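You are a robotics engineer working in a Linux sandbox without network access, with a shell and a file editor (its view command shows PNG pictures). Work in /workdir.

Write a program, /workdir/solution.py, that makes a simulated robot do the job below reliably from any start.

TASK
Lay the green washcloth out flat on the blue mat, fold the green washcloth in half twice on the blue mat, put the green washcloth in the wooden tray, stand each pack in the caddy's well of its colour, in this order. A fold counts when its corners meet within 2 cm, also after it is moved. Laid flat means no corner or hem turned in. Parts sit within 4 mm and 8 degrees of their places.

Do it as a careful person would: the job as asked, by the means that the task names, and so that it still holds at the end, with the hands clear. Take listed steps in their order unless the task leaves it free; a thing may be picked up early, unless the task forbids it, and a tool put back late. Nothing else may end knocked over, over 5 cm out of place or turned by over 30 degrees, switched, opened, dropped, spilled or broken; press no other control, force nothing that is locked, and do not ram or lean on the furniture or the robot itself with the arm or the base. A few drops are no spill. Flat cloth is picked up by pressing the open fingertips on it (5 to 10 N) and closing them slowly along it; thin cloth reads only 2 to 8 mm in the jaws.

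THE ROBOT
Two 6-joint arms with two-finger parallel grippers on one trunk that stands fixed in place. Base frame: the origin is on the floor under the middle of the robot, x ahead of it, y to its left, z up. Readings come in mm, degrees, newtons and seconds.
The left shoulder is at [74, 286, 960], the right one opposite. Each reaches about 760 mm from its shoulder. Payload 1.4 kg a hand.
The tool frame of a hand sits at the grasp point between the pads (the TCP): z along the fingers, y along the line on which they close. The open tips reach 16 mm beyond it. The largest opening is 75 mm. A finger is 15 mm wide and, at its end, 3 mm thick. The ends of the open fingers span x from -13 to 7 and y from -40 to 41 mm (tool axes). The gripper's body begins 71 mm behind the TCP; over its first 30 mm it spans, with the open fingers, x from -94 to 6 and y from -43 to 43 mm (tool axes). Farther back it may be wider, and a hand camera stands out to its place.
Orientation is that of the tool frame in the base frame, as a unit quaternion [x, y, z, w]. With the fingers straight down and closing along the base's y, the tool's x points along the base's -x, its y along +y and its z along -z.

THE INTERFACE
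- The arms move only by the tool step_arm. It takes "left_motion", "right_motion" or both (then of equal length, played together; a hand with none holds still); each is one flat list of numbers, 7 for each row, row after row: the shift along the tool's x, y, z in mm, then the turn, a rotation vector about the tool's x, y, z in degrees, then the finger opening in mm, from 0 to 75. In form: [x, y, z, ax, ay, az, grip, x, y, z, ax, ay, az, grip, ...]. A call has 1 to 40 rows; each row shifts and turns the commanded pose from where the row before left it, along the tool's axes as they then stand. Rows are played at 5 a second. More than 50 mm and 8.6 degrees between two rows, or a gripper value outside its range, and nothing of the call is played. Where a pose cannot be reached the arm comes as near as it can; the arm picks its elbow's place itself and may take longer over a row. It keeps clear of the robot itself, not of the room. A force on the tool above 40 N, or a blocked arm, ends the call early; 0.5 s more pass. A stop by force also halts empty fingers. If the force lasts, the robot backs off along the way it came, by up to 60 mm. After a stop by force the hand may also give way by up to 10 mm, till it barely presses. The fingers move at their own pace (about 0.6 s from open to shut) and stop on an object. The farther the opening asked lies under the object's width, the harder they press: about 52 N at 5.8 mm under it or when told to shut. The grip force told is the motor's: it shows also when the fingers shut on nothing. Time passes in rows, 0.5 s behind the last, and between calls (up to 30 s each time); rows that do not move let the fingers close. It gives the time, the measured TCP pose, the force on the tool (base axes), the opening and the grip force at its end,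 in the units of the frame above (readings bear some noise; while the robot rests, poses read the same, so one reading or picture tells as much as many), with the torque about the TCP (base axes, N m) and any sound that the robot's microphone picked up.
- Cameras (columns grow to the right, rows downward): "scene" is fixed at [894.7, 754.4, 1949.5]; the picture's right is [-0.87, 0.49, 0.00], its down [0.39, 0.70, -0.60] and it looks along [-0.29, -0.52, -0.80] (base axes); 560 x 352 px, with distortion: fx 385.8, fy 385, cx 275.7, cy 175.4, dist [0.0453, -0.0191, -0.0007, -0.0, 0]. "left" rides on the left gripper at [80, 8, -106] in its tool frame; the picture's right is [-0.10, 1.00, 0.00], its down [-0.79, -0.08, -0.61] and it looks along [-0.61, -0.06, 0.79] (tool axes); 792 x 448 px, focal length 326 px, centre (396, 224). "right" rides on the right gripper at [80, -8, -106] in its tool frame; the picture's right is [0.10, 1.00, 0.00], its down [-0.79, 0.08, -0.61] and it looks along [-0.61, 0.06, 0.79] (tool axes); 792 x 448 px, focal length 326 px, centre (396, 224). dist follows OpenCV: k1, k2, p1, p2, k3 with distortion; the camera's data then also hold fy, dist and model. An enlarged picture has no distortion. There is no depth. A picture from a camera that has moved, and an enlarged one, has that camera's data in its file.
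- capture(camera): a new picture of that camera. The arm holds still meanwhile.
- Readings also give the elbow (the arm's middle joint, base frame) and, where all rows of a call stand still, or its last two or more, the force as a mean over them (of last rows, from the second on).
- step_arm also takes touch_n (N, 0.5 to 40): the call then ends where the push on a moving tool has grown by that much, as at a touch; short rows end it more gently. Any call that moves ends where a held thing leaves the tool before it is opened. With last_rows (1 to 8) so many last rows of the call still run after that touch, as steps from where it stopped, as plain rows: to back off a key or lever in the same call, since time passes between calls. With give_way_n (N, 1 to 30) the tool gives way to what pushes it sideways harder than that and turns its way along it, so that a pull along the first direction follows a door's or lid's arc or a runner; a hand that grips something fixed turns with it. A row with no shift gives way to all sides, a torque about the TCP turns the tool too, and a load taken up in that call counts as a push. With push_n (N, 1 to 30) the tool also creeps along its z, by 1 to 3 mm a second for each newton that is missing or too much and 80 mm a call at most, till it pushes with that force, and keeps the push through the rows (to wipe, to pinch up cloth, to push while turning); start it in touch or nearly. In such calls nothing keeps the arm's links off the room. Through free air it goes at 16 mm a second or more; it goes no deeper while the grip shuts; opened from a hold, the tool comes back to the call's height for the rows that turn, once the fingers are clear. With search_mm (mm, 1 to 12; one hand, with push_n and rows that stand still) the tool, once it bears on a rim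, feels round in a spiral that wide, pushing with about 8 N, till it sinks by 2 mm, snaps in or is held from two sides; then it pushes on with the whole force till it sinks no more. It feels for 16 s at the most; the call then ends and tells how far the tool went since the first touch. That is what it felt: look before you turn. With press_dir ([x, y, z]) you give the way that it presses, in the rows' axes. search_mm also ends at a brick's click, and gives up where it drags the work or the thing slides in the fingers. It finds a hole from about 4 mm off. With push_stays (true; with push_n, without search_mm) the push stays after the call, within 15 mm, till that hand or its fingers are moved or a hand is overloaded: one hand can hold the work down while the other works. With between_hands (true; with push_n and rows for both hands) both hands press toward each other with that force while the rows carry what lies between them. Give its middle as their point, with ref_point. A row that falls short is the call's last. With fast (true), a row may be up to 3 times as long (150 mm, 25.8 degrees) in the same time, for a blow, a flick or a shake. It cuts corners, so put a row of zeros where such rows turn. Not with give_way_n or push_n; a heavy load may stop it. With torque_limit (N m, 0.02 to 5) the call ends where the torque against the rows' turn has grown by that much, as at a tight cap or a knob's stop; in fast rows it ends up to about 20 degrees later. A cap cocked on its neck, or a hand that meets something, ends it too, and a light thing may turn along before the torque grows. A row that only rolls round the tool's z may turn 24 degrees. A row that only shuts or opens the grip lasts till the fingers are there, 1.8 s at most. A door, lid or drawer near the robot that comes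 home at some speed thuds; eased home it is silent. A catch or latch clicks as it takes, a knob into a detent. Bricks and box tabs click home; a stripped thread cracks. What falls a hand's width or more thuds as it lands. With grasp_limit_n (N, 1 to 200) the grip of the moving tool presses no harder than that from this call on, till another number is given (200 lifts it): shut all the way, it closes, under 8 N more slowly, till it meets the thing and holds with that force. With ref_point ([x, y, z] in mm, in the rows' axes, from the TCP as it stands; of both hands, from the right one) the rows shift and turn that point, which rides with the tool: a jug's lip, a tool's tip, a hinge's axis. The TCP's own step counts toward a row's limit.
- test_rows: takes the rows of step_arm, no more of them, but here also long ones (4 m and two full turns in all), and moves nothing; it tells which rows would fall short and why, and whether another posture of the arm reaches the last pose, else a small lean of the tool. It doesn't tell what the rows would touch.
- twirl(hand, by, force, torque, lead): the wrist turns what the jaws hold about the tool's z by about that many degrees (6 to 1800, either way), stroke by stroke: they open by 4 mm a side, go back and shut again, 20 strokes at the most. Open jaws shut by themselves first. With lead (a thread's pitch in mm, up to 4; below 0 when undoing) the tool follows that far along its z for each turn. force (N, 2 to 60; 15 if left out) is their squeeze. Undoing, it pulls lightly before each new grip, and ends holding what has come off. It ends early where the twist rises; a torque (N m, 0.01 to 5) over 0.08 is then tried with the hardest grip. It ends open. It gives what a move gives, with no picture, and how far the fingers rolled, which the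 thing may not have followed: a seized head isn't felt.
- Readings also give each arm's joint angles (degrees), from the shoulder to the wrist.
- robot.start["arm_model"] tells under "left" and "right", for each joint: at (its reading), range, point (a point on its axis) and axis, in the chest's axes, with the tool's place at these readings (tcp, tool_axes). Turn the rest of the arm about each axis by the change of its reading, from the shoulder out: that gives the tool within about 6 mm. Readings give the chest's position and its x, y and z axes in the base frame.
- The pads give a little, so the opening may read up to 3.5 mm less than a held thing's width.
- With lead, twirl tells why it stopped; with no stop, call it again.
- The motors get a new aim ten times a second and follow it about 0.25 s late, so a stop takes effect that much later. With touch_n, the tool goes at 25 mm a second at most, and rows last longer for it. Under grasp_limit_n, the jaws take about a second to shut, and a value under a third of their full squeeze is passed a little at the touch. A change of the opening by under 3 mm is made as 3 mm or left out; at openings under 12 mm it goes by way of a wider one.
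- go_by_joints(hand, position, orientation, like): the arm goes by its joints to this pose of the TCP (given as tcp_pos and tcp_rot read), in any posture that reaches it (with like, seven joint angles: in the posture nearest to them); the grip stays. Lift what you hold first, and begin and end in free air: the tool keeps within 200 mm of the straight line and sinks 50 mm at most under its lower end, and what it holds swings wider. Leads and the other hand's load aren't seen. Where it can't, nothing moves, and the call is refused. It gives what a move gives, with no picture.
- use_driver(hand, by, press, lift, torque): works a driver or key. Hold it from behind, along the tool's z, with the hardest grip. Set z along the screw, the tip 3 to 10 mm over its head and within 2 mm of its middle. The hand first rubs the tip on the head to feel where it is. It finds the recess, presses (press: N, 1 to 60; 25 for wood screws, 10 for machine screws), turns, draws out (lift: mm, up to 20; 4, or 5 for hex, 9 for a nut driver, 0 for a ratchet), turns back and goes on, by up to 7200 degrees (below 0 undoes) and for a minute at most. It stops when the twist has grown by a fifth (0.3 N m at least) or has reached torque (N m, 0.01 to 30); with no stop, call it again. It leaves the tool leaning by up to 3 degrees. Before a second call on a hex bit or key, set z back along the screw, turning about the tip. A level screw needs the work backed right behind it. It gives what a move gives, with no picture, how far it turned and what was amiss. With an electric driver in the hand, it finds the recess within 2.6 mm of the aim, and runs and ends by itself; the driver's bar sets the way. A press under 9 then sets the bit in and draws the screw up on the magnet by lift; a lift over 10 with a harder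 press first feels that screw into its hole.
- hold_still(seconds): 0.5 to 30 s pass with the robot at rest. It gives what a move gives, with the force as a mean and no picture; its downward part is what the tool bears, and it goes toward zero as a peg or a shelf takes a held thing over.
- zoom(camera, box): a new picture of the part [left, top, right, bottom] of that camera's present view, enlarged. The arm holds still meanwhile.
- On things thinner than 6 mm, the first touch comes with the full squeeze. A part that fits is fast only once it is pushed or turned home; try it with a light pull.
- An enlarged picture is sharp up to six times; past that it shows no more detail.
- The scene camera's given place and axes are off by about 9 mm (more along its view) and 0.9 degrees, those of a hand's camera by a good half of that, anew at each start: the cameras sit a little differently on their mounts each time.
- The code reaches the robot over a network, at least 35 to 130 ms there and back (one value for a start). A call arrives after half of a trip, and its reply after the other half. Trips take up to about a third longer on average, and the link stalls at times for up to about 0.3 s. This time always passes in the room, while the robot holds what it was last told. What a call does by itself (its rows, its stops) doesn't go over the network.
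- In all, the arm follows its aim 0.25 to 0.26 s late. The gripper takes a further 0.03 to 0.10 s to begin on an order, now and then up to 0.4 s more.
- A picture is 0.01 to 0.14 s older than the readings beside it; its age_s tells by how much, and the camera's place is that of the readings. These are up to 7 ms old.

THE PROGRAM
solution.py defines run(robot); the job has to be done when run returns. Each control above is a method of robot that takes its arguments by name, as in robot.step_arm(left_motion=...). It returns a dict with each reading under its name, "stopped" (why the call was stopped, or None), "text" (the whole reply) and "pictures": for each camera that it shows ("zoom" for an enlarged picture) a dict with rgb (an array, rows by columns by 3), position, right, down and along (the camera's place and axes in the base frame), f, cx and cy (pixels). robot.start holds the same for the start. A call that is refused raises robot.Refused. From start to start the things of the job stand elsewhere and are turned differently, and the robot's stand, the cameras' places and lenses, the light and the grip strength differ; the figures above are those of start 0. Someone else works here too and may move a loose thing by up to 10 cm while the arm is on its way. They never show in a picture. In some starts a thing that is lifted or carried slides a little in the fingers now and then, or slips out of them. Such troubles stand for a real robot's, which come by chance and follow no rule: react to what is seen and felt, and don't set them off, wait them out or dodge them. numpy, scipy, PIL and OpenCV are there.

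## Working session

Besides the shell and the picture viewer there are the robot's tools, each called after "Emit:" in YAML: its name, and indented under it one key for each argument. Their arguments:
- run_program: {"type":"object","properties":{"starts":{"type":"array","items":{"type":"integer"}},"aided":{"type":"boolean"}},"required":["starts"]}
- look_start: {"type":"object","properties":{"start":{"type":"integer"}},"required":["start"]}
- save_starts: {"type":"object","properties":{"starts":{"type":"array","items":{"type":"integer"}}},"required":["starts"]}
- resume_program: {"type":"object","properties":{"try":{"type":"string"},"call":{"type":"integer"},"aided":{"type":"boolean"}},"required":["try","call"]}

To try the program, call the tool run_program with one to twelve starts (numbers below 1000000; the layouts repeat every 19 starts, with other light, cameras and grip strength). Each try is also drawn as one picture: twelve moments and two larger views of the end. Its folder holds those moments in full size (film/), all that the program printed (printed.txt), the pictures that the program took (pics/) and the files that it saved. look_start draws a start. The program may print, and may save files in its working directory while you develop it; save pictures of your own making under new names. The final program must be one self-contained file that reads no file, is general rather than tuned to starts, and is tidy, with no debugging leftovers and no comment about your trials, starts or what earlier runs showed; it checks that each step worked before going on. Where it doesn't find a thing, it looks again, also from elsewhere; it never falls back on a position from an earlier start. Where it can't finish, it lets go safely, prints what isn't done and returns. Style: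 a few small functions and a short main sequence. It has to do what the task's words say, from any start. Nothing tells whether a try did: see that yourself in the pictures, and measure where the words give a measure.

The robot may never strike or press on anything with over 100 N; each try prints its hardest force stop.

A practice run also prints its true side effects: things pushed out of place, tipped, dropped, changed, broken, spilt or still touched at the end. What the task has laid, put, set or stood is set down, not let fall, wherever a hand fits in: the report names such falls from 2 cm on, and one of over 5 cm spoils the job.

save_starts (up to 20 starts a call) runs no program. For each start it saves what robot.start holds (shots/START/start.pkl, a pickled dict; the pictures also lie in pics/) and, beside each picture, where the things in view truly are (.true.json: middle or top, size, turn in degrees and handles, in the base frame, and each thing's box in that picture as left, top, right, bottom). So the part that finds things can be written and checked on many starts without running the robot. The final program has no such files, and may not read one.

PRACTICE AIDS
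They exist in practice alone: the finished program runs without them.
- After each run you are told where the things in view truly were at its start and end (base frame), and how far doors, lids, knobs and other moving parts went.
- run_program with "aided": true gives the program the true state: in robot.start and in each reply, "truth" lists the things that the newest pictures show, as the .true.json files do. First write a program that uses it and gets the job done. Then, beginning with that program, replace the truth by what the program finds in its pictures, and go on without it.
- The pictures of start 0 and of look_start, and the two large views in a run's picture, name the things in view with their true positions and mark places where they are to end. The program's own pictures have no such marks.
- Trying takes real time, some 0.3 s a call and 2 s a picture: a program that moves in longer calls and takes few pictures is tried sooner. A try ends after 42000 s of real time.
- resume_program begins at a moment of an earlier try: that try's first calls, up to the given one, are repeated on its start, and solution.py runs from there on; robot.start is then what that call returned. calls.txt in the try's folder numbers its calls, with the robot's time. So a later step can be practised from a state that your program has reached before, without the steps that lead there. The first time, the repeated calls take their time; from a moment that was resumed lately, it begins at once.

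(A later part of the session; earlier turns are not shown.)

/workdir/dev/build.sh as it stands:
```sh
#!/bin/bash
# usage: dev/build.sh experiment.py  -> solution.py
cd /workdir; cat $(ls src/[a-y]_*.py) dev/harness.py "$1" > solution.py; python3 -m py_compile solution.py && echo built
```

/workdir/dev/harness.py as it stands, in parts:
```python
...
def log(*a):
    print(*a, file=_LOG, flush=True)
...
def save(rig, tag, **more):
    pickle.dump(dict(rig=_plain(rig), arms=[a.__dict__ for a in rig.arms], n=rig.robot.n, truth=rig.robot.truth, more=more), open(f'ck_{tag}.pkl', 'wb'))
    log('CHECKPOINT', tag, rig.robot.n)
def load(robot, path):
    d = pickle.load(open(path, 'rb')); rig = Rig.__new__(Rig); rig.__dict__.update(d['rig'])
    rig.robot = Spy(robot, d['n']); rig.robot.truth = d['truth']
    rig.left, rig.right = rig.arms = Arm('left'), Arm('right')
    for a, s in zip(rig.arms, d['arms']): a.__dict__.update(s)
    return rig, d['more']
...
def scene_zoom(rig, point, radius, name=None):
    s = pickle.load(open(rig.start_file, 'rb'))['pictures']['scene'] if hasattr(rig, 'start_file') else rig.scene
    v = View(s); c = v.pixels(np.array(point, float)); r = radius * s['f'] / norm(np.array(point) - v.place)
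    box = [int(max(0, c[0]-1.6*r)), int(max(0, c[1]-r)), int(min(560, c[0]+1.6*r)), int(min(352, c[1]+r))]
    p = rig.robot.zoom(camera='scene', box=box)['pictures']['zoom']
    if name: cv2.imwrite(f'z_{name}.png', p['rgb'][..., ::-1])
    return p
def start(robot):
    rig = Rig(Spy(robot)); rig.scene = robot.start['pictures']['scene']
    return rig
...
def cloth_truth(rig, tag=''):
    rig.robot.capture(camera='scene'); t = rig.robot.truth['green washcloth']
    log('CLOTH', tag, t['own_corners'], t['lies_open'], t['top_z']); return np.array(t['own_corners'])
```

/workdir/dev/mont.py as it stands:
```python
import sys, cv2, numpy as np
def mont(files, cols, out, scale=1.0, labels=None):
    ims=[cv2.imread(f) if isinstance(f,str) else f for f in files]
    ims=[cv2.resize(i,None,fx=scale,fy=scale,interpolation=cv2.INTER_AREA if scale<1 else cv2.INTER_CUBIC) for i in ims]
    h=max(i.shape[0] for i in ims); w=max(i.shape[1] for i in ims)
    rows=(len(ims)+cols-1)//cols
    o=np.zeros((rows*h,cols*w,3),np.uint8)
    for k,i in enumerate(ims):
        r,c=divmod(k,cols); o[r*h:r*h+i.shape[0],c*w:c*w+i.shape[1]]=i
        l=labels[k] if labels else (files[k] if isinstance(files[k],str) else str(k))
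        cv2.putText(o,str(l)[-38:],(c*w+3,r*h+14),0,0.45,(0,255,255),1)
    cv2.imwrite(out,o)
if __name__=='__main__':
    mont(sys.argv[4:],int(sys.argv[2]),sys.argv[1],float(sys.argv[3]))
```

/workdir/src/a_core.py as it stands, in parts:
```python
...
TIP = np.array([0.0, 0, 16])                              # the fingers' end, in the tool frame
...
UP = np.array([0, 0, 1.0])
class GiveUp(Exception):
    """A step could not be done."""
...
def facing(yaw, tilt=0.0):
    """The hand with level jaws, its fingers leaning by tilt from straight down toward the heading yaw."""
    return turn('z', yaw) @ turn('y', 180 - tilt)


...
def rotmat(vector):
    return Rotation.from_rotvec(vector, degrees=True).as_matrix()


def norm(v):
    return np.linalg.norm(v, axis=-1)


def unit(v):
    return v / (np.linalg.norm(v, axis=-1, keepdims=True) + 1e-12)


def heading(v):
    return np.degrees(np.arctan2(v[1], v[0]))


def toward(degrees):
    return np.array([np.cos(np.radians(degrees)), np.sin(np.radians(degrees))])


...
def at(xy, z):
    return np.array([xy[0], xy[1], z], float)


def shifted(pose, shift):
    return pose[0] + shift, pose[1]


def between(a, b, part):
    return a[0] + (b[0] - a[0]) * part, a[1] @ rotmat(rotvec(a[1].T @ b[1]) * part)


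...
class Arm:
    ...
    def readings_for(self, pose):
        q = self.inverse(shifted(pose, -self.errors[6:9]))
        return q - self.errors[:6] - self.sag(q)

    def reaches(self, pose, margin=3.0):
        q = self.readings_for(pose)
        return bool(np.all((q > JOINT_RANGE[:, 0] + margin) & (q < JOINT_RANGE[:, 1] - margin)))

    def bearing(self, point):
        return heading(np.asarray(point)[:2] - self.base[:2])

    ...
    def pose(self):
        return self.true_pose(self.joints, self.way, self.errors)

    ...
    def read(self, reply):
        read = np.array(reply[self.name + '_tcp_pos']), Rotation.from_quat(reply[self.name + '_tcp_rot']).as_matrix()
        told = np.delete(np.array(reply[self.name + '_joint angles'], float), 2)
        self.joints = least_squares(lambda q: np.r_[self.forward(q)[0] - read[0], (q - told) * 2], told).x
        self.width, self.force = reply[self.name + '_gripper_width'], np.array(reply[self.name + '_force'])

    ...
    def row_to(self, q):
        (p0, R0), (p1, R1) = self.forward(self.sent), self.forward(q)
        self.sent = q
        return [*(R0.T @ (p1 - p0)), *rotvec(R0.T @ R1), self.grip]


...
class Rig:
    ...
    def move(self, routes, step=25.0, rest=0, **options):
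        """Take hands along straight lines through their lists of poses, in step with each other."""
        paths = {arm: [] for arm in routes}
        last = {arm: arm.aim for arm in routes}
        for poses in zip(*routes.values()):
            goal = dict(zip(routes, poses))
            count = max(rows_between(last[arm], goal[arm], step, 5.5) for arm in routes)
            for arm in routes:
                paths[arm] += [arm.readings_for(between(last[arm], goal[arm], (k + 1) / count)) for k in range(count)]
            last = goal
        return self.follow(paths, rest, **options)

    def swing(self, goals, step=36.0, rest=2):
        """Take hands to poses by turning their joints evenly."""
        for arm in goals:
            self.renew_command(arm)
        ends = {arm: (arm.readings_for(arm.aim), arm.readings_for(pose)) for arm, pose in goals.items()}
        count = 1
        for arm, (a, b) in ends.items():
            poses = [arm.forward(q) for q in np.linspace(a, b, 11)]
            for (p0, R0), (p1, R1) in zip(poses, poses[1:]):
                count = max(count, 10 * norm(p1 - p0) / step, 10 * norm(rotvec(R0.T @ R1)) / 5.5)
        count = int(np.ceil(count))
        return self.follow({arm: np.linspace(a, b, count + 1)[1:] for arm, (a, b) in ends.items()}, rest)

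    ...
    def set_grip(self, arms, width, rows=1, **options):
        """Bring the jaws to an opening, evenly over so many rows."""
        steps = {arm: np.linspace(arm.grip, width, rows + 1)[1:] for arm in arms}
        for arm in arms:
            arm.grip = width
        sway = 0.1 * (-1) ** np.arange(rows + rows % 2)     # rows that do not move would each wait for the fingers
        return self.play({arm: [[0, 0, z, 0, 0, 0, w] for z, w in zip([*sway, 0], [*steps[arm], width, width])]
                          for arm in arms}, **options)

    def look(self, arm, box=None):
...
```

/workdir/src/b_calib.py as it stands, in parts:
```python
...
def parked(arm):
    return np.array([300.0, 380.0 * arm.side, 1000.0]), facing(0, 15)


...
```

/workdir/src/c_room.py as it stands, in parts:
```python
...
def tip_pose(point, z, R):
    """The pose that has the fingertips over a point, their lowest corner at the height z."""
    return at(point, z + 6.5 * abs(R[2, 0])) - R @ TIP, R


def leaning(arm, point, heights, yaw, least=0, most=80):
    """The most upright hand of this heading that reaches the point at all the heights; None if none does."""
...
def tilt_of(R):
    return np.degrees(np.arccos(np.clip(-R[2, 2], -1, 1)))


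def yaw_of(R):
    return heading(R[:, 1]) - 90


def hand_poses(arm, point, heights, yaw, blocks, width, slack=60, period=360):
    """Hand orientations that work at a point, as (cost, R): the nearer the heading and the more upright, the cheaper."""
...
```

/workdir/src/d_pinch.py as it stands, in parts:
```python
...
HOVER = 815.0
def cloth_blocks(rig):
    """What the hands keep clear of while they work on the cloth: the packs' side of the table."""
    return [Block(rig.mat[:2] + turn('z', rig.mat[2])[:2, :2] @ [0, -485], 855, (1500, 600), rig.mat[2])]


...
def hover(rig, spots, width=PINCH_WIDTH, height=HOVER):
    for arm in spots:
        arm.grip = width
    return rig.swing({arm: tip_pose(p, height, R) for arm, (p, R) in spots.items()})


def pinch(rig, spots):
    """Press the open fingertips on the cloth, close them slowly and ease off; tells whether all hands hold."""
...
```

View /workdir/dev/m1.png

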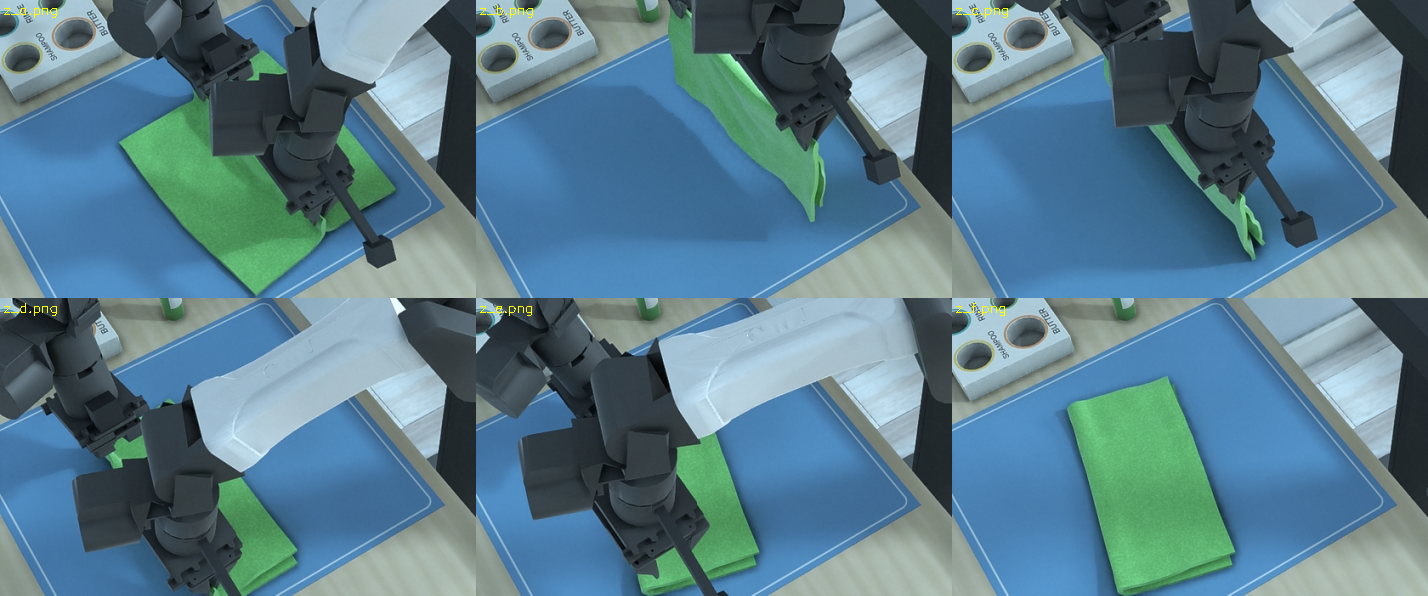

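```bash
cd /workdir
python3 - <<'E'
p='/workdir/src/a_core.py'; s=open(p).read()
s=s.replace('''    def bearing(self, point):
''','''    def leaned(self, pose):
        """The pose, leaned outward about the fingertips by as little as brings it within reach."""
        tip = pose[0] + pose[1] @ TIP
        axis = at(toward(self.bearing(tip) - 90), 0)
        for angle in np.arange(0, 70, 0.5):
            R = rotmat(axis * angle) @ pose[1]
            if self.reaches((tip - R @ TIP, R), 2):
                return tip - R @ TIP, R
        raise GiveUp(f'a place is out of the {self.name} hand\\'s reach')

    def bearing(self, point):
''')
s=s.replace('''paths[arm] += [arm.readings_for(between(last[arm], goal[arm], (k + 1) / count)) for k in range(count)]''',
'''paths[arm] += [arm.readings_for(arm.leaned(between(last[arm], goal[arm], (k + 1) / count)))
                               for k in range(count)]''')
s=s.replace("ends = {arm: (arm.readings_for(arm.aim), arm.readings_for(pose)) for","ends = {arm: (arm.readings_for(arm.aim), arm.readings_for(arm.leaned(pose))) for")
s=s.replace("sway = 0.1 *","sway = 0.6 *").replace("[[0, 0, z, 0, 0, 0, w] for z, w in","[[x, 0, 0, 0, 0, 0, w] for x, w in")
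open(p,'w').write(s)
E
cat > dev/e10.py <<'E'
def run(robot):
    rig,_=load(robot,'/workdir/runs/012_start16/ck_laid.pkl'); L,R=rig.arms; m=rig.mat[:2]; bl=cloth_blocks(rig)
    def shot(n,c=m-[90,-20],r=150): scene_zoom(rig,at(c,770),r,n); return cloth_truth(rig,n)[:,:2]+rig.off
    C=cloth_truth(rig)[:,:2]+rig.off
    ml,mr=(C[0]+C[3])/2,(C[1]+C[2])/2; u=unit(mr-ml); fwd=np.array([-u[1],u[0]])
    P={L:ml+u*20,R:mr-u*20}
    s={L:(P[L],facing(heading(u),15)),R:(P[R],facing(heading(-u),15))}
    hover(rig,s,56); log('pinch',pinch(rig,s),L.width,R.width)
    def go(*ws,**k): rig.move({a:[tip_pose(P[a]+fwd*d,z,s[a][1]) for d,z in ws] for a in P},**k)
    go((0,800),(60,875),step=15,rest=2); shot('a')
    go((55,860),(15,845),(-40,800),(-80,762),(-90,752),step=15,rest=1); cloth_truth(rig)
    rig.set_grip([L,R],30,rows=2)
    rig.move({a:[shifted(a.aim,at(fwd*-10,0)+UP*20),shifted(a.aim,at(fwd*-10,0)+UP*70)] for a in P},15)
    rig.swing({a:parked(a) for a in (L,R)}); C=shot('b'); save(rig,'fold1')
    o=C.mean(0); u=unit(C[0]+C[3]-C[1]-C[2]); fwd=np.array([u[1],-u[0]]); p=o-fwd*60
    s={L:(p,facing(heading(fwd),0))}
    hover(rig,s,60); log('pinch',pinch(rig,s),L.width); rig.look(L); shot('c')
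    def go(*ws,**k): rig.move({L:[tip_pose(p+u*d,z,s[L][1]) for d,z in ws]},**k)
    go((0,800),(-50,880),step=15,rest=2); shot('d'); rig.look(L); save(rig,'f2hang')
    go((-45,862),(-5,847),(50,802),(90,766),(100,757),step=15,rest=1); shot('e')
    rig.set_grip([L],36,rows=2)
    rig.move({L:[shifted(L.aim,at(u*10,0)+UP*20),shifted(L.aim,at(u*10,0)+UP*70)]},15)
    rig.swing({L:parked(L)}); shot('f'); save(rig,'fold2')
E
dev/build.sh dev/e10.py
```

```text
built
```

Emit:
resume_program:
  try: "runs/012_start16"
  call: 75
  aided: true

```text
start 16: the program ran to its end; ended at 182 s after 38 calls; force stops 0; side effects: none; picture: runs/015_start16/film.png
truly, at the start (base frame, mm): green washcloth middle [380.0, 353.0, 755.0], its own corners [[462.0, 366.0, 768.0], [461.0, 292.0, 743.0], [399.0, 230.0, 744.0], [268.0, 425.0, 744.0]], 46% lying open; blue mat top [478.0, 0.0, 741.0], turned -90.0 degrees; towel basket top [656.0, 335.0, 745.0], turned -91.0 degrees; baby shampoo bottle middle [414.0, -330.0, 795.0], turned 126.0 degrees; hair rinse bottle middle [488.0, -473.0, 790.0], turned -93.0 degrees; curl spray can middle [316.0, -247.0, 792.0], turned 177.0 degrees; hair butter jar middle [385.0, -432.0, 767.0], turned 98.0 degrees; scalp oil bottle middle [385.0, -230.0, 775.0], turned -68.0 degrees; hair foam bottle middle [333.0, -312.0, 782.0], turned 85.0 degrees; white hair wash caddy middle [538.0, -310.0, 755.0], turned -90.0 degrees
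truly, at the end (base frame, mm): green washcloth middle [368.0, 73.0, 753.0], its own corners [[437.0, 43.0, 744.0], [442.0, 16.0, 752.0], [432.0, -2.0, 744.0], [424.0, 28.0, 744.0]], 29% lying open; blue mat top [478.0, 0.0, 741.0], turned -90.0 degrees; towel basket top [656.0, 335.0, 745.0], turned -91.0 degrees; baby shampoo bottle middle [414.0, -330.0, 795.0], turned 126.0 degrees; hair rinse bottle middle [488.0, -473.0, 790.0], turned -93.0 degrees; curl spray can middle [316.0, -247.0, 792.0], turned 177.0 degrees; hair butter jar middle [385.0, -432.0, 767.0], turned 98.0 degrees; scalp oil bottle middle [385.0, -230.0, 775.0], turned -68.0 degrees; hair foam bottle middle [333.0, -312.0, 782.0], turned 85.0 degrees; white hair wash caddy middle [538.0, -310.0, 755.0], turned -90.0 degrees; yellow toddler t-shirt middle [497.0, 642.0, 760.0], its own corners (two of the hem, then the upper outer ends) [[452.0, 663.0, 741.0], [484.0, 659.0, 742.0], [435.0, 672.0, 743.0], [527.0, 588.0, 741.0]], the middle of its top edge [504.0, 711.0, 742.0], 28% lying open; wooden tray middle [656.0, 335.0, 760.0], turned -91.0 degrees
```

```bash
cd /workdir; cd $(ls -d runs/* | tail -1); grep -v -e zoom -e capture log.txt | cut -c1-200; python3 ../../dev/mont.py ../../dev/m1.png 3 0.85 z_[a-f].png; ls pics | grep png | tr '\n' ' '
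```

```text
CLOTH  [[527.0, 167.0, 744.0], [547.0, -91.0, 744.0], [294.0, -112.0, 746.0], [274.0, 137.0, 744.0]] 0.99 750.0
  #68 t=122.8 rt=2.2 step_arm 20  l:[403.7, 129.7, 836.2] F[0.8, 0.1, 0.5] w55.8 r:[417.5, -77.2, 837.2] F[-0.4, 0.3, 0.1] w56.4
  #69 t=124.4 rt=0.8 step_arm 5  l:[400.2, 130.8, 781.2] F[-1.5, 1.1, -1.0] w55.8 r:[415.7, -76.7, 781.8] F[-0.3, 0.4, -0.3] w56.4
  #70 t=125.6 rt=0.7 step_arm 3  l:[404.7, 128.6, 783.3] F[-0.7, -0.6, 0.4] w55.8
  #71 t=127.2 rt=3.0 step_arm 5  l:[400.1, 130.4, 761.2] F[-1.0, 0.4, 7.2] w55.8 r:[414.6, -77.1, 763.4] F[-0.5, -1.0, 7.1] w56.4
  #72 t=132.6 rt=19.8 step_arm 13  l:[406.5, 128.2, 761.8] F[-1.0, 1.9, 6.7] w4.4 r:[421.8, -72.7, 764.4] F[-0.9, -2.0, 5.9] w4.4
  #73 t=133.8 rt=5.6 step_arm 3  l:[403.9, 129.1, 773.0] F[-0.2, 0.1, -0.9] w4.4 r:[416.9, -75.7, 776.3] F[-0.9, -1.0, -1.0] w4.4
pinch True 4.4 4.4
  #74 t=137.0 rt=10.9 step_arm 13  l:[462.2, 137.4, 896.5] F[0.1, -0.2, -0.5] w4.4 r:[479.0, -74.8, 897.3] F[-0.3, -0.3, -0.9] w4.4
CLOTH a [[473.0, 158.0, 773.0], [498.0, -94.0, 774.0], [464.0, -103.0, 775.0], [458.0, 154.0, 774.0]] 0.09 899.0
  #77 t=141.1 rt=14.7 step_arm 16  l:[312.2, 121.6, 770.7] F[0.0, 0.0, 3.0] w4.4 r:[329.3, -81.1, 772.5] F[0.3, -0.3, 1.5] w4.4
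CLOTH  [[417.0, 155.0, 750.0], [436.0, -102.0, 750.0], [419.0, -109.0, 745.0], [406.0, 150.0, 744.0]] 0.47 774.0
  #79 t=147.3 rt=21.7 step_arm 3  l:[309.2, 122.9, 767.7] F[-0.2, 1.6, 1.0] w30.3 r:[324.6, -84.4, 769.6] F[0.1, 0.6, 0.9] w29.6
  #80 t=149.2 rt=3.0 step_arm 6  l:[300.3, 120.7, 843.4] F[-0.4, 0.7, -0.5] w30.3 r:[316.0, -83.6, 843.2] F[0.4, -0.8, -0.3] w29.6
  #81 t=153.8 rt=2.6 step_arm 20  l:[312.8, 382.6, 1005.5] F[-0.1, 0.2, 0.4] w30.3 r:[309.1, -385.2, 1004.7] F[1.0, -0.9, 1.1] w29.6
CLOTH b [[426.0, 151.0, 750.0], [441.0, -101.0, 748.0], [425.0, -109.0, 745.0], [414.0, 147.0, 744.0]] 0.52 758.0
CHECKPOINT fold1 83
  #84 t=158.0 rt=2.1 step_arm 17  l:[364.4, 8.8, 834.5] F[0.3, -0.2, -0.7] w60.5
  #85 t=159.6 rt=0.9 step_arm 5  l:[362.9, 11.3, 778.7] F[0.5, -0.5, 0.1] w60.5
  #86 t=161.2 rt=4.1 step_arm 5  l:[363.5, 9.0, 762.8] F[0.1, 0.7, 7.6] w60.2
  #87 t=165.6 rt=21.1 step_arm 13  l:[362.9, 7.1, 765.6] F[0.3, -0.1, 2.8] w13.9 stopped in row 9 (left hand): the held thing left the tool; the commanded pose is now the measured one
  #88 t=167.0 rt=5.0 step_arm 1  l:[365.5, 11.1, 770.1] F[0.6, -0.8, -0.5] w7.8
pinch True 7.8
CLOTH c [[430.0, 126.0, 750.0], [436.0, -88.0, 749.0], [420.0, -94.0, 745.0], [418.0, 121.0, 744.0]] 0.42 780.0
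  #92 t=170.5 rt=8.9 step_arm 13  l:[363.9, -38.8, 898.0] F[-0.7, 0.7, -0.6] w7.8
CLOTH d [[438.0, 3.0, 783.0], [441.0, -53.0, 780.0], [431.0, -35.0, 759.0], [428.0, -15.0, 776.0]] 0.11 903.0
CHECKPOINT f2hang 95
  #96 t=174.6 rt=13.9 step_arm 16  l:[362.7, 113.1, 773.0] F[0.5, 0.0, 3.0] w8.2
CLOTH e [[437.0, 47.0, 744.0], [442.0, 20.0, 753.0], [431.0, 3.0, 744.0], [424.0, 33.0, 744.0]] 0.26 785.0
  #99 t=176.2 rt=5.9 step_arm 3  l:[361.8, 115.6, 770.6] F[-0.4, 0.0, 2.1] w36.0
  #100 t=178.0 rt=5.5 step_arm 6  l:[362.2, 124.7, 843.3] F[0.0, 1.0, -0.8] w36.0
  #101 t=178.8 rt=0.5 go_by_joints  {'hand': 'left', 'position': [366.2107627581788, 125.9076926794837, 852.1686602015538], 'orientation': [-0.023204674093401427, 0.9990520046949426, -0.02379166504211
  #102 t=181.8 rt=1.7 step_arm 12  l:[311.0, 382.1, 1004.5] F[-0.8, -0.2, -1.0] w36.0
CLOTH f [[437.0, 43.0, 744.0], [442.0, 16.0, 752.0], [432.0, -2.0, 744.0], [424.0, 28.0, 744.0]] 0.29 774.0
CHECKPOINT fold2 104
096_scene.png 097_scene.png 107_zoom.png 108_scene.png 110_scene.png 115_zoom.png 116_scene.png 123_left.png 124_zoom.png 125_scene.png 127_zoom.png 128_scene.png 129_left.png 131_zoom.png 132_scene.png 137_zoom.png 138_scene.png 
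```

View /workdir/dev/m1.png

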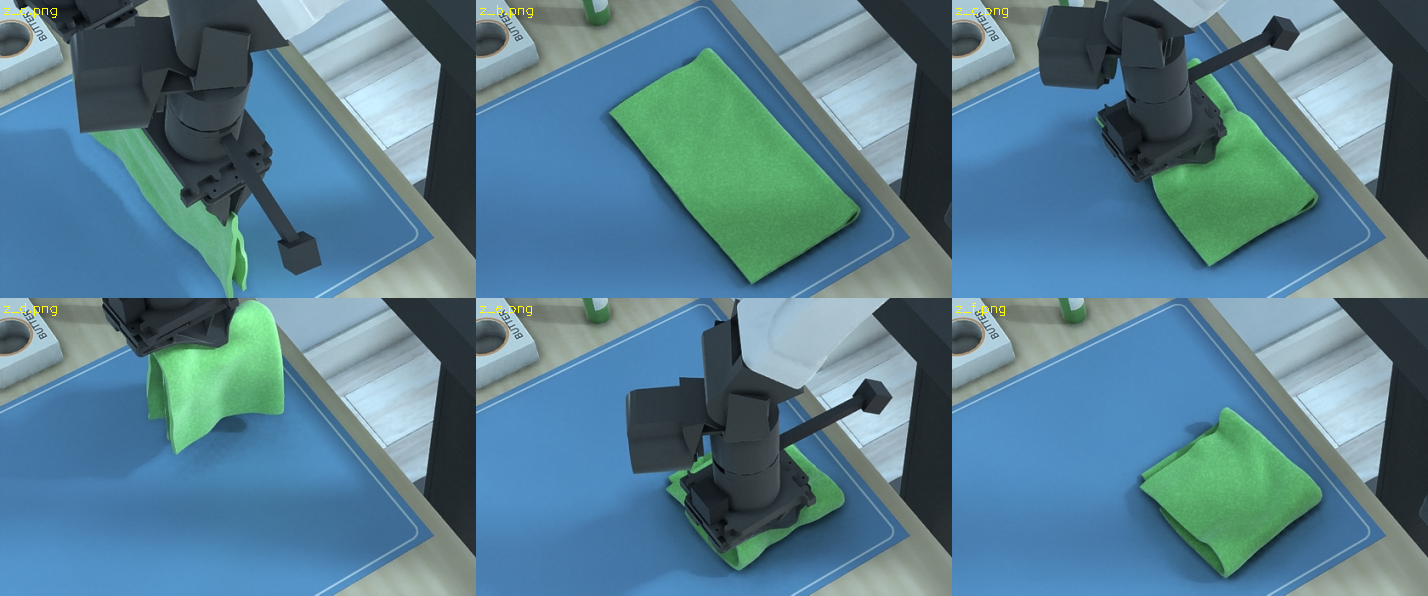

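```bash
cd /workdir
cat > dev/cloth_exp.py <<'E'
def lean(R,d,ang):
    return rotmat(at(toward(heading(d)-90),0)*ang)@R
def drape(rig,s,trail,start,top,end_z,most,length=127):
    """hang, then lay against `trail`"""
    def pose(a,d,z,ang): 
        Rm=lean(s[a][1],trail,ang); return at(s[a][0]+trail*d,z)-Rm@TIP,Rm
    rig.move({a:[pose(a,0,800,0),pose(a,start+8,top+22,0)] for a in s},15,rest=3)
    yield
    h=top-end_z
    ws=[(start,top+6,0),(start-35,top-8,.3*most),(start-75,end_z+h*.62,.65*most),(start-112,end_z+h*.25,most),(start-135,end_z+3,most),(start-145,end_z,most)]
    rig.move({a:[pose(a,*w) for w in ws] for a in s},15,rest=1)
    yield
def slip_out(rig,arms,trail,width=26):
    up={a:a.aim[1][:,1]*np.sign(a.aim[1][2,1])*min(1,abs(a.aim[1][2,1])*3) for a in arms}
    for a in arms: a.grip=width
    rig.move({a:[shifted(a.aim,up[a]*(width-a.width)/2)] for a in arms},4,rest=2)
    rig.move({a:[shifted(a.aim,-a.aim[1][:,2]*35-at(trail,0)*8),shifted(a.aim,-a.aim[1][:,2]*35+UP*50)] for a in arms},12)
def spread(C): return np.round(max(norm(a-b) for a in C for b in C))
E
cat dev/cloth_exp.py > dev/e11.py; cat >> dev/e11.py <<'E'
def run(robot):
    rig,_=load(robot,'/workdir/runs/012_start16/ck_laid.pkl'); L,R=rig.arms; m=rig.mat[:2]; bl=cloth_blocks(rig)
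    def shot(n,c=m-[10,-40],r=140):
        scene_zoom(rig,at(c,770),r,n); C=cloth_truth(rig,n)[:,:2]+rig.off; log('   AD',C[0]-C[3],'BC',C[1]-C[2],'spread',spread(C)); return C
    C=cloth_truth(rig)[:,:2]+rig.off
    ml,mr=(C[0]+C[3])/2,(C[1]+C[2])/2; u=unit(mr-ml); fwd=np.array([-u[1],u[0]])
    P={L:ml+u*20,R:mr-u*20}
    s={L:(P[L],facing(heading(u),15)),R:(P[R],facing(heading(-u),15))}
    hover(rig,s,56); log('pinch',pinch(rig,s),L.width,R.width)
    for _ in drape(rig,s,fwd,140,856,751,50): cloth_truth(rig)
    slip_out(rig,[L,R],fwd)
    rig.swing({a:parked(a) for a in (L,R)}); C=shot('a'); save(rig,'fold1')
    o=C.mean(0); u=unit(C[0]+C[3]-C[1]-C[2]); fwd=np.array([u[1],-u[0]]); p=o-fwd*32
    s={L:(p,leaning(L,p,[735,HOVER],heading(fwd)))}
    hover(rig,s,60); log('pinch',pinch(rig,s),L.width); cloth_truth(rig)
    for k,_ in enumerate(drape(rig,s,-u,45,862,757,55)): shot('bc'[k])
    slip_out(rig,[L],-u,32)
    rig.swing({L:parked(L)}); C=shot('d'); save(rig,'fold2')
    inw=unit(u-fwd); p=C.mean(0)+inw*22
    s={L:(p,hand_poses(L,p,[735,HOVER],heading(inw),bl,70,period=180)[0][1])}; log(yaw_of(s[L][1]),tilt_of(s[L][1]))
    hover(rig,s,72); log('pinch',pinch(rig,s),L.width); cloth_truth(rig); rig.look(L)
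    def pose(d,z): return tip_pose(p+inw*d,z,s[L][1])
    rig.move({L:[pose(0,790),pose(80,930)]},15,rest=3); shot('e')
    rig.move({L:[pose(140,915),pose(100,870),pose(40,800),pose(0,752)]},15,rest=1); cloth_truth(rig)
    rig.set_grip([L],60,rows=4); rig.move({L:[shifted(L.aim,UP*70)]},12); rig.swing({L:parked(L)}); shot('f')
E
dev/build.sh dev/e11.py
```

```text
built
```

Emit:
resume_program:
  try: "runs/012_start16"
  call: 75
  aided: true

```text
start 16: the program ran to its end; ended at 237 s after 52 calls; force stops 0; side effects: none; picture: runs/016_start16/film.png
truly, at the start (base frame, mm): green washcloth middle [380.0, 353.0, 755.0], its own corners [[462.0, 366.0, 768.0], [461.0, 292.0, 743.0], [399.0, 230.0, 744.0], [268.0, 425.0, 744.0]], 46% lying open; blue mat top [478.0, 0.0, 741.0], turned -90.0 degrees; towel basket top [656.0, 335.0, 745.0], turned -91.0 degrees; baby shampoo bottle middle [414.0, -330.0, 795.0], turned 126.0 degrees; hair rinse bottle middle [488.0, -473.0, 790.0], turned -93.0 degrees; curl spray can middle [316.0, -247.0, 792.0], turned 177.0 degrees; hair butter jar middle [385.0, -432.0, 767.0], turned 98.0 degrees; scalp oil bottle middle [385.0, -230.0, 775.0], turned -68.0 degrees; hair foam bottle middle [333.0, -312.0, 782.0], turned 85.0 degrees; white hair wash caddy middle [538.0, -310.0, 755.0], turned -90.0 degrees
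truly, at the end (base frame, mm): green washcloth middle [465.0, 93.0, 754.0], its own corners [[531.0, 50.0, 744.0], [533.0, 32.0, 758.0], [526.0, 24.0, 745.0], [521.0, 36.0, 744.0]], 28% lying open; blue mat top [478.0, 0.0, 741.0], turned -90.0 degrees; towel basket top [656.0, 335.0, 745.0], turned -91.0 degrees; baby shampoo bottle middle [414.0, -330.0, 795.0], turned 126.0 degrees; hair rinse bottle middle [488.0, -473.0, 790.0], turned -93.0 degrees; curl spray can middle [316.0, -247.0, 792.0], turned 177.0 degrees; hair butter jar middle [385.0, -432.0, 767.0], turned 98.0 degrees; scalp oil bottle middle [385.0, -230.0, 775.0], turned -68.0 degrees; hair foam bottle middle [333.0, -312.0, 782.0], turned 85.0 degrees; white hair wash caddy middle [538.0, -310.0, 755.0], turned -90.0 degrees; yellow toddler t-shirt middle [497.0, 642.0, 760.0], its own corners (two of the hem, then the upper outer ends) [[452.0, 663.0, 741.0], [484.0, 659.0, 742.0], [435.0, 672.0, 743.0], [527.0, 588.0, 741.0]], the middle of its top edge [504.0, 711.0, 742.0], 28% lying open; wooden tray middle [656.0, 335.0, 760.0], turned -91.0 degrees
```

```bash
cd /workdir; cd $(ls -d runs/* | tail -1); grep -e CLOTH -e AD -e pinch -e short -e stopped -e CHECK log.txt | cut -c1-260; python3 ../../dev/mont.py ../../dev/m1.png 3 0.85 z_[a-f].png
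```

```text
CLOTH  [[527.0, 167.0, 744.0], [547.0, -91.0, 744.0], [294.0, -112.0, 746.0], [274.0, 137.0, 744.0]] 0.99 750.0
pinch True 4.4 4.4
CLOTH  [[556.0, 165.0, 776.0], [573.0, -87.0, 771.0], [539.0, -96.0, 774.0], [539.0, 160.0, 776.0]] 0.09 902.0
CLOTH  [[496.0, 165.0, 750.0], [520.0, -92.0, 751.0], [512.0, -100.0, 745.0], [498.0, 157.0, 744.0]] 0.5 762.0
CLOTH a [[499.0, 164.0, 750.0], [521.0, -92.0, 750.0], [513.0, -100.0, 744.0], [500.0, 156.0, 744.0]] 0.52 756.0
   AD [-1.  8.] BC [8. 8.] spread 264.0
CHECKPOINT fold1 82
pinch True 8.2
CLOTH  [[516.0, 134.0, 750.0], [533.0, -64.0, 750.0], [527.0, -73.0, 744.0], [516.0, 126.0, 744.0]] 0.44 783.0
CLOTH b [[526.0, 19.0, 785.0], [530.0, -53.0, 790.0], [530.0, -32.0, 771.0], [523.0, -6.0, 776.0]] 0.13 904.0
   AD [ 3. 25.] BC [  0. -21.] spread 72.0
CLOTH c [[531.0, 57.0, 744.0], [527.0, 39.0, 759.0], [523.0, 22.0, 747.0], [518.0, 35.0, 744.0]] 0.27 775.0
   AD [13. 22.] BC [ 4. 17.] spread 36.0
CLOTH d [[531.0, 52.0, 744.0], [528.0, 35.0, 758.0], [522.0, 18.0, 747.0], [517.0, 31.0, 744.0]] 0.28 775.0
   AD [14. 21.] BC [ 6. 17.] spread 35.0
CHECKPOINT fold2 100
pinch True 9.5
CLOTH  [[522.0, 42.0, 750.0], [526.0, 33.0, 781.0], [529.0, 27.0, 760.0], [521.0, 39.0, 755.0]] 0.22 791.0
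CLOTH e [[462.0, 99.0, 926.0], [466.0, 90.0, 957.0], [469.0, 84.0, 937.0], [461.0, 95.0, 932.0]] 0.17 965.0
   AD [1. 4.] BC [-3.  6.] spread 17.0
CLOTH  [[524.0, 45.0, 750.0], [528.0, 36.0, 782.0], [531.0, 30.0, 762.0], [523.0, 41.0, 757.0]] 0.22 793.0
CLOTH f [[531.0, 50.0, 744.0], [533.0, 32.0, 758.0], [526.0, 24.0, 745.0], [521.0, 36.0, 744.0]] 0.28 771.0
   AD [10. 14.] BC [7. 8.] spread 26.0
```

View /workdir/dev/m1.png

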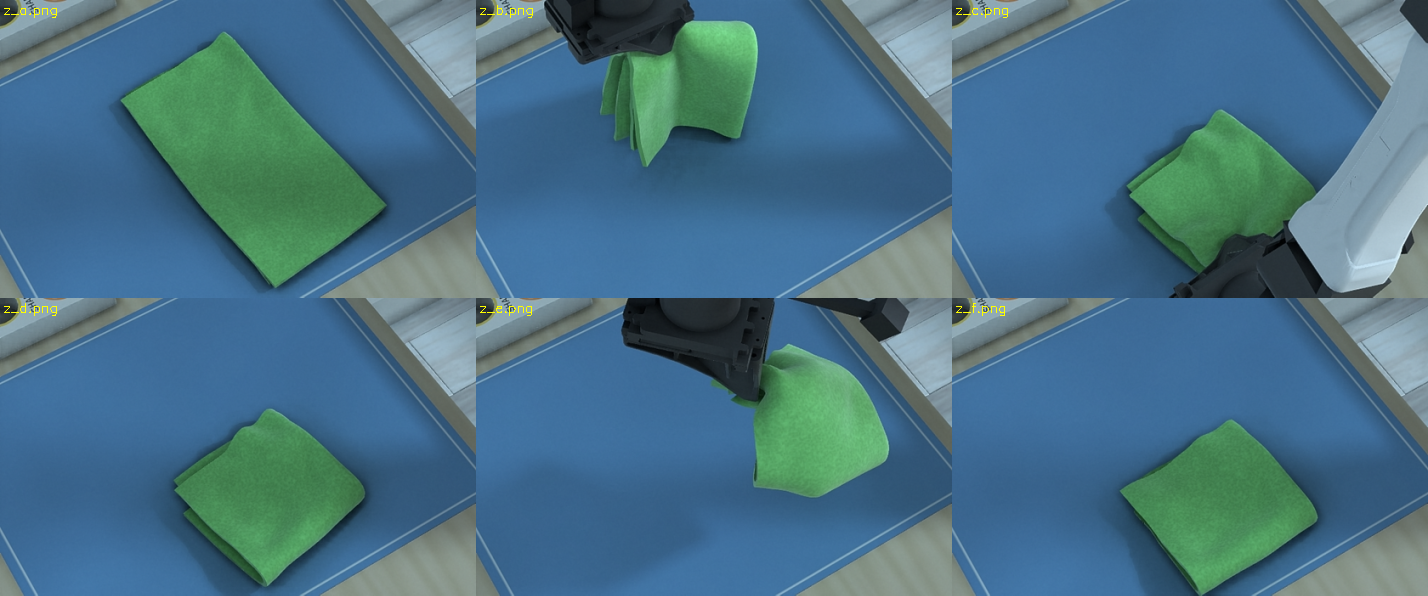

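```bash
cd /workdir
cat dev/cloth_exp.py > dev/e12.py; cat >> dev/e12.py <<'E'
def run(robot):
    rig,_=load(robot,'/workdir/runs/016_start16/ck_fold1.pkl'); L,R=rig.arms; m=rig.mat[:2]; bl=cloth_blocks(rig)
    def shot(n,c=m-[10,-40],r=140):
        scene_zoom(rig,at(c,770),r,n); C=cloth_truth(rig,n)[:,:2]+rig.off; log('   AD',C[0]-C[3],'BC',C[1]-C[2],'spread',spread(C)); return C
    C=cloth_truth(rig)[:,:2]+rig.off
    a,b=(C[1]+C[2])/2,(C[0]+C[3])/2; u=unit(b-a); fwd=np.array([u[1],-u[0]]); W=48
    p=a-fwd*50+u*(W/2-4); Rm=leaning(L,p,[735,HOVER],heading(fwd)); log('tilt',tilt_of(Rm))
    hover(rig,{L:(p,Rm)},W); log('pinch',pinch(rig,{L:(p,Rm)}),L.width); C=shot('a'); rig.look(L)
    b=(C[0]+C[3])/2; q=b-fwd*50-u*42; R1=lean(leaning(L,q,[735,HOVER],heading(fwd)),-u,50)
    def arc(t):
        Rt=between((p,Rm),(p,R1),t)[1]; return at(p+(q-p)*(1-np.cos(np.pi*t))/2,756+5*t+78*np.sin(np.pi*t))-Rt@TIP,Rt
    rig.move({L:[arc(t) for t in (.1,.2,.3,.4,.5)]},15); shot('b')
    rig.move({L:[arc(t) for t in (.6,.7,.8,.9,1)]},15,rest=1); shot('c'); rig.look(L)
    slip_out(rig,[L],-u,36)
    rig.swing({L:parked(L)}); C=shot('d'); save(rig,'fold2')
E
dev/build.sh dev/e12.py; sed -n '88,93p' runs/016_start16/calls.txt
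```

```text
built
88 157.1 s step_arm
89 162.3 s step_arm
90 162.4 s zoom
91 162.5 s capture
92 166.7 s step_arm
93 168.3 s step_arm
```

Emit:
resume_program:
  try: "runs/016_start16"
  call: 91
  aided: true

```text
start 16: the program ran to its end; ended at 191 s after 22 calls; force stops 0; side effects: none; picture: runs/017_start16/film.png
truly, at the start (base frame, mm): green washcloth middle [380.0, 353.0, 755.0], its own corners [[462.0, 366.0, 768.0], [461.0, 292.0, 743.0], [399.0, 230.0, 744.0], [268.0, 425.0, 744.0]], 46% lying open; blue mat top [478.0, 0.0, 741.0], turned -90.0 degrees; towel basket top [656.0, 335.0, 745.0], turned -91.0 degrees; baby shampoo bottle middle [414.0, -330.0, 795.0], turned 126.0 degrees; hair rinse bottle middle [488.0, -473.0, 790.0], turned -93.0 degrees; curl spray can middle [316.0, -247.0, 792.0], turned 177.0 degrees; hair butter jar middle [385.0, -432.0, 767.0], turned 98.0 degrees; scalp oil bottle middle [385.0, -230.0, 775.0], turned -68.0 degrees; hair foam bottle middle [333.0, -312.0, 782.0], turned 85.0 degrees; white hair wash caddy middle [538.0, -310.0, 755.0], turned -90.0 degrees
truly, at the end (base frame, mm): green washcloth middle [449.0, 75.0, 753.0], its own corners [[504.0, 143.0, 750.0], [508.0, 146.0, 757.0], [507.0, 132.0, 762.0], [505.0, 135.0, 744.0]], 27% lying open; blue mat top [478.0, 0.0, 741.0], turned -90.0 degrees; towel basket top [656.0, 335.0, 745.0], turned -91.0 degrees; baby shampoo bottle middle [414.0, -330.0, 795.0], turned 126.0 degrees; hair rinse bottle middle [488.0, -473.0, 790.0], turned -93.0 degrees; curl spray can middle [316.0, -247.0, 792.0], turned 177.0 degrees; hair butter jar middle [385.0, -432.0, 767.0], turned 98.0 degrees; scalp oil bottle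 middle [385.0, -230.0, 775.0], turned -68.0 degrees; hair foam bottle middle [333.0, -312.0, 782.0], turned 85.0 degrees; white hair wash caddy middle [538.0, -310.0, 755.0], turned -90.0 degrees; yellow toddler t-shirt middle [497.0, 642.0, 760.0], its own corners (two of the hem, then the upper outer ends) [[452.0, 663.0, 741.0], [484.0, 659.0, 742.0], [435.0, 672.0, 743.0], [527.0, 588.0, 741.0]], the middle of its top edge [504.0, 711.0, 742.0], 28% lying open; wooden tray middle [656.0, 335.0, 760.0], turned -91.0 degrees
```

```bash
cd /workdir; cd $(ls -d runs/* | tail -1); grep -e CLOTH -e AD -e pinch -e short -e stopped -e CHECK -e tilt log.txt | cut -c1-260; python3 ../../dev/mont.py ../../dev/m1.png 3 0.85 z_[a-f].png $(ls pics/*left.png | tail -2 | while read f; do python3 -c "
import cv2,sys; i=cv2.imread('$f'); cv2.imwrite('$f.s.jpg',cv2.resize(i,(560,317))); print('$f.s.jpg')"; done)
```

```text
CLOTH  [[499.0, 164.0, 750.0], [521.0, -92.0, 750.0], [513.0, -100.0, 744.0], [500.0, 156.0, 744.0]] 0.52 756.0
tilt 21.0
pinch True 6.8
CLOTH a [[502.0, 145.0, 751.0], [509.0, -104.0, 756.0], [501.0, -104.0, 744.0], [503.0, 137.0, 744.0]] 0.48 779.0
   AD [-1.  8.] BC [8. 0.] spread 249.0
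CLOTH b [[502.0, 145.0, 751.0], [508.0, -6.0, 827.0], [500.0, -16.0, 818.0], [503.0, 137.0, 744.0]] 0.3 865.0
   AD [-1.  8.] BC [ 8. 10.] spread 161.0
CLOTH c [[504.0, 143.0, 751.0], [510.0, 81.0, 771.0], [496.0, 62.0, 769.0], [506.0, 135.0, 744.0]] 0.25 802.0
   AD [-2.  8.] BC [14. 19.] spread 81.0
CLOTH d [[504.0, 143.0, 750.0], [508.0, 146.0, 757.0], [507.0, 132.0, 762.0], [505.0, 135.0, 744.0]] 0.27 770.0
   AD [-1.  8.] BC [ 1. 14.] spread 14.0
CHECKPOINT fold2 104
```

View /workdir/dev/m1.png

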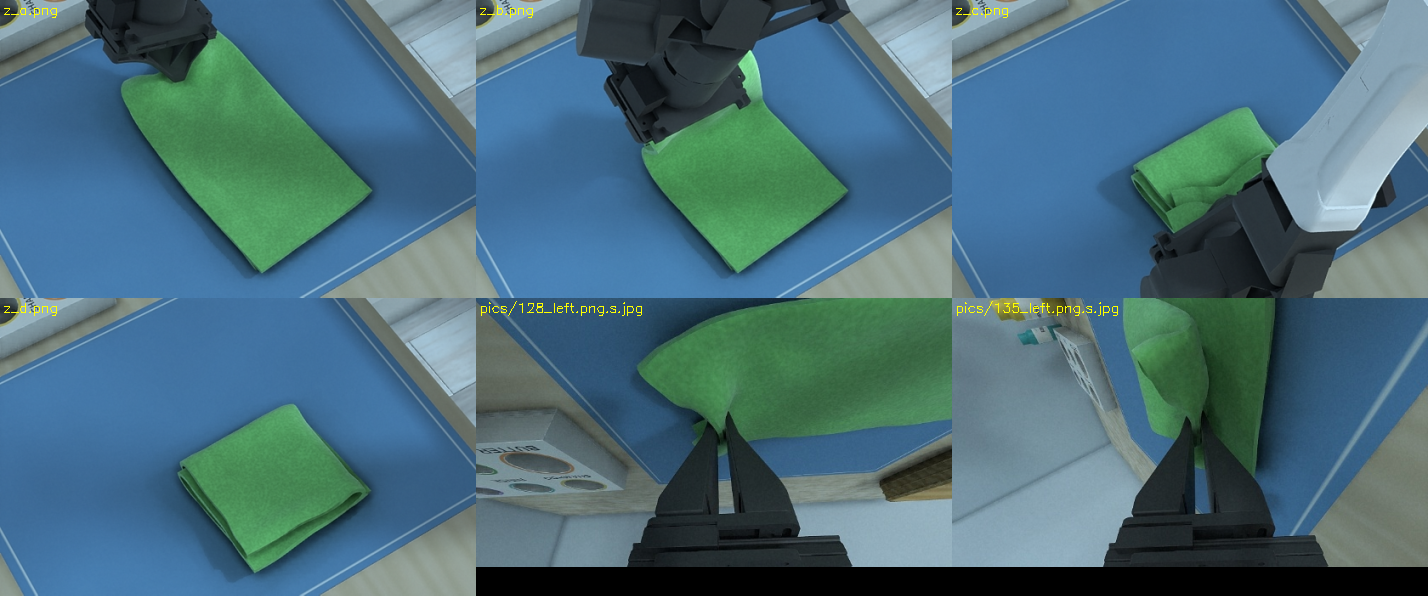

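```bash
cd /workdir
cat > dev/e13.py <<'E'
import re
def run(robot):
    rig=start(robot); L,R=rig.arms; out=[]
    rig.swing({a:parked(a) for a in rig.arms})
    for y,z,yaw,t in itertools.product((-30,80,190,300,420),(770,870,970,1070),(-90,-45,0,45),(0,25,50)):
        poses=[(np.array([x,y,z],float),facing(yaw,t)) for x in range(430,60,-10)]
        ok=[k for k,p in enumerate(poses) if L.reaches(p,2)]
        if len(ok)<3: continue
        k0=ok[0]; k1=k0
        while k1+1 in ok: k1+=1
        poses=poses[k0:k1+1]; keep=L.sent.copy()
        rows=[L.row_to(L.readings_for(p)) for p in poses]; L.sent=keep
        rep=robot.test_rows(left_motion=[float(v) for r in rows for v in r])
        k=re.search(r'row (\d+)',rep['text'])
        out.append((y,z,yaw,t,[p[0][0] for p in poses],int(k.group(1)) if k else None,rep['text']))
    pickle.dump(out,open('body.pkl','wb'))
E
dev/build.sh dev/e13.py
```

```text
built
```

Emit:
run_program:
  starts: [16]
  aided: true

```text
start 16: the program ran to its end; ended at 23 s after 201 calls; force stops 0; side effects: none; picture: runs/018_start16/film.png
truly, at the start (base frame, mm): green washcloth middle [380.0, 353.0, 755.0], its own corners [[462.0, 366.0, 768.0], [461.0, 292.0, 743.0], [399.0, 230.0, 744.0], [268.0, 425.0, 744.0]], 46% lying open; blue mat top [478.0, 0.0, 741.0], turned -90.0 degrees; towel basket top [656.0, 335.0, 745.0], turned -91.0 degrees; baby shampoo bottle middle [414.0, -330.0, 795.0], turned 126.0 degrees; hair rinse bottle middle [488.0, -473.0, 790.0], turned -93.0 degrees; curl spray can middle [316.0, -247.0, 792.0], turned 177.0 degrees; hair butter jar middle [385.0, -432.0, 767.0], turned 98.0 degrees; scalp oil bottle middle [385.0, -230.0, 775.0], turned -68.0 degrees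; hair foam bottle middle [333.0, -312.0, 782.0], turned 85.0 degrees; white hair wash caddy middle [538.0, -310.0, 755.0], turned -90.0 degrees
truly, at the end (base frame, mm): green washcloth middle [380.0, 353.0, 755.0], its own corners [[462.0, 366.0, 768.0], [461.0, 292.0, 743.0], [399.0, 230.0, 744.0], [268.0, 425.0, 744.0]], 46% lying open; blue mat top [478.0, 0.0, 741.0], turned -90.0 degrees; towel basket top [656.0, 335.0, 745.0], turned -91.0 degrees; baby shampoo bottle middle [414.0, -330.0, 795.0], turned 126.0 degrees; hair rinse bottle middle [488.0, -473.0, 790.0], turned -93.0 degrees; curl spray can middle [316.0, -247.0, 792.0], turned 177.0 degrees; hair butter jar middle [385.0, -432.0, 767.0], turned 98.0 degrees; scalp oil bottle middle [385.0, -230.0, 775.0], turned -68.0 degrees; hair foam bottle middle [333.0, -312.0, 782.0], turned 85.0 degrees; white hair wash caddy middle [538.0, -310.0, 755.0], turned -90.0 degrees; yellow toddler t-shirt middle [497.0, 642.0, 760.0], its own corners (two of the hem, then the upper outer ends) [[452.0, 663.0, 741.0], [484.0, 659.0, 742.0], [435.0, 672.0, 743.0], [527.0, 588.0, 741.0]], the middle of its top edge [504.0, 711.0, 742.0], 28% lying open; wooden tray middle [656.0, 335.0, 760.0], turned -91.0 degrees
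```

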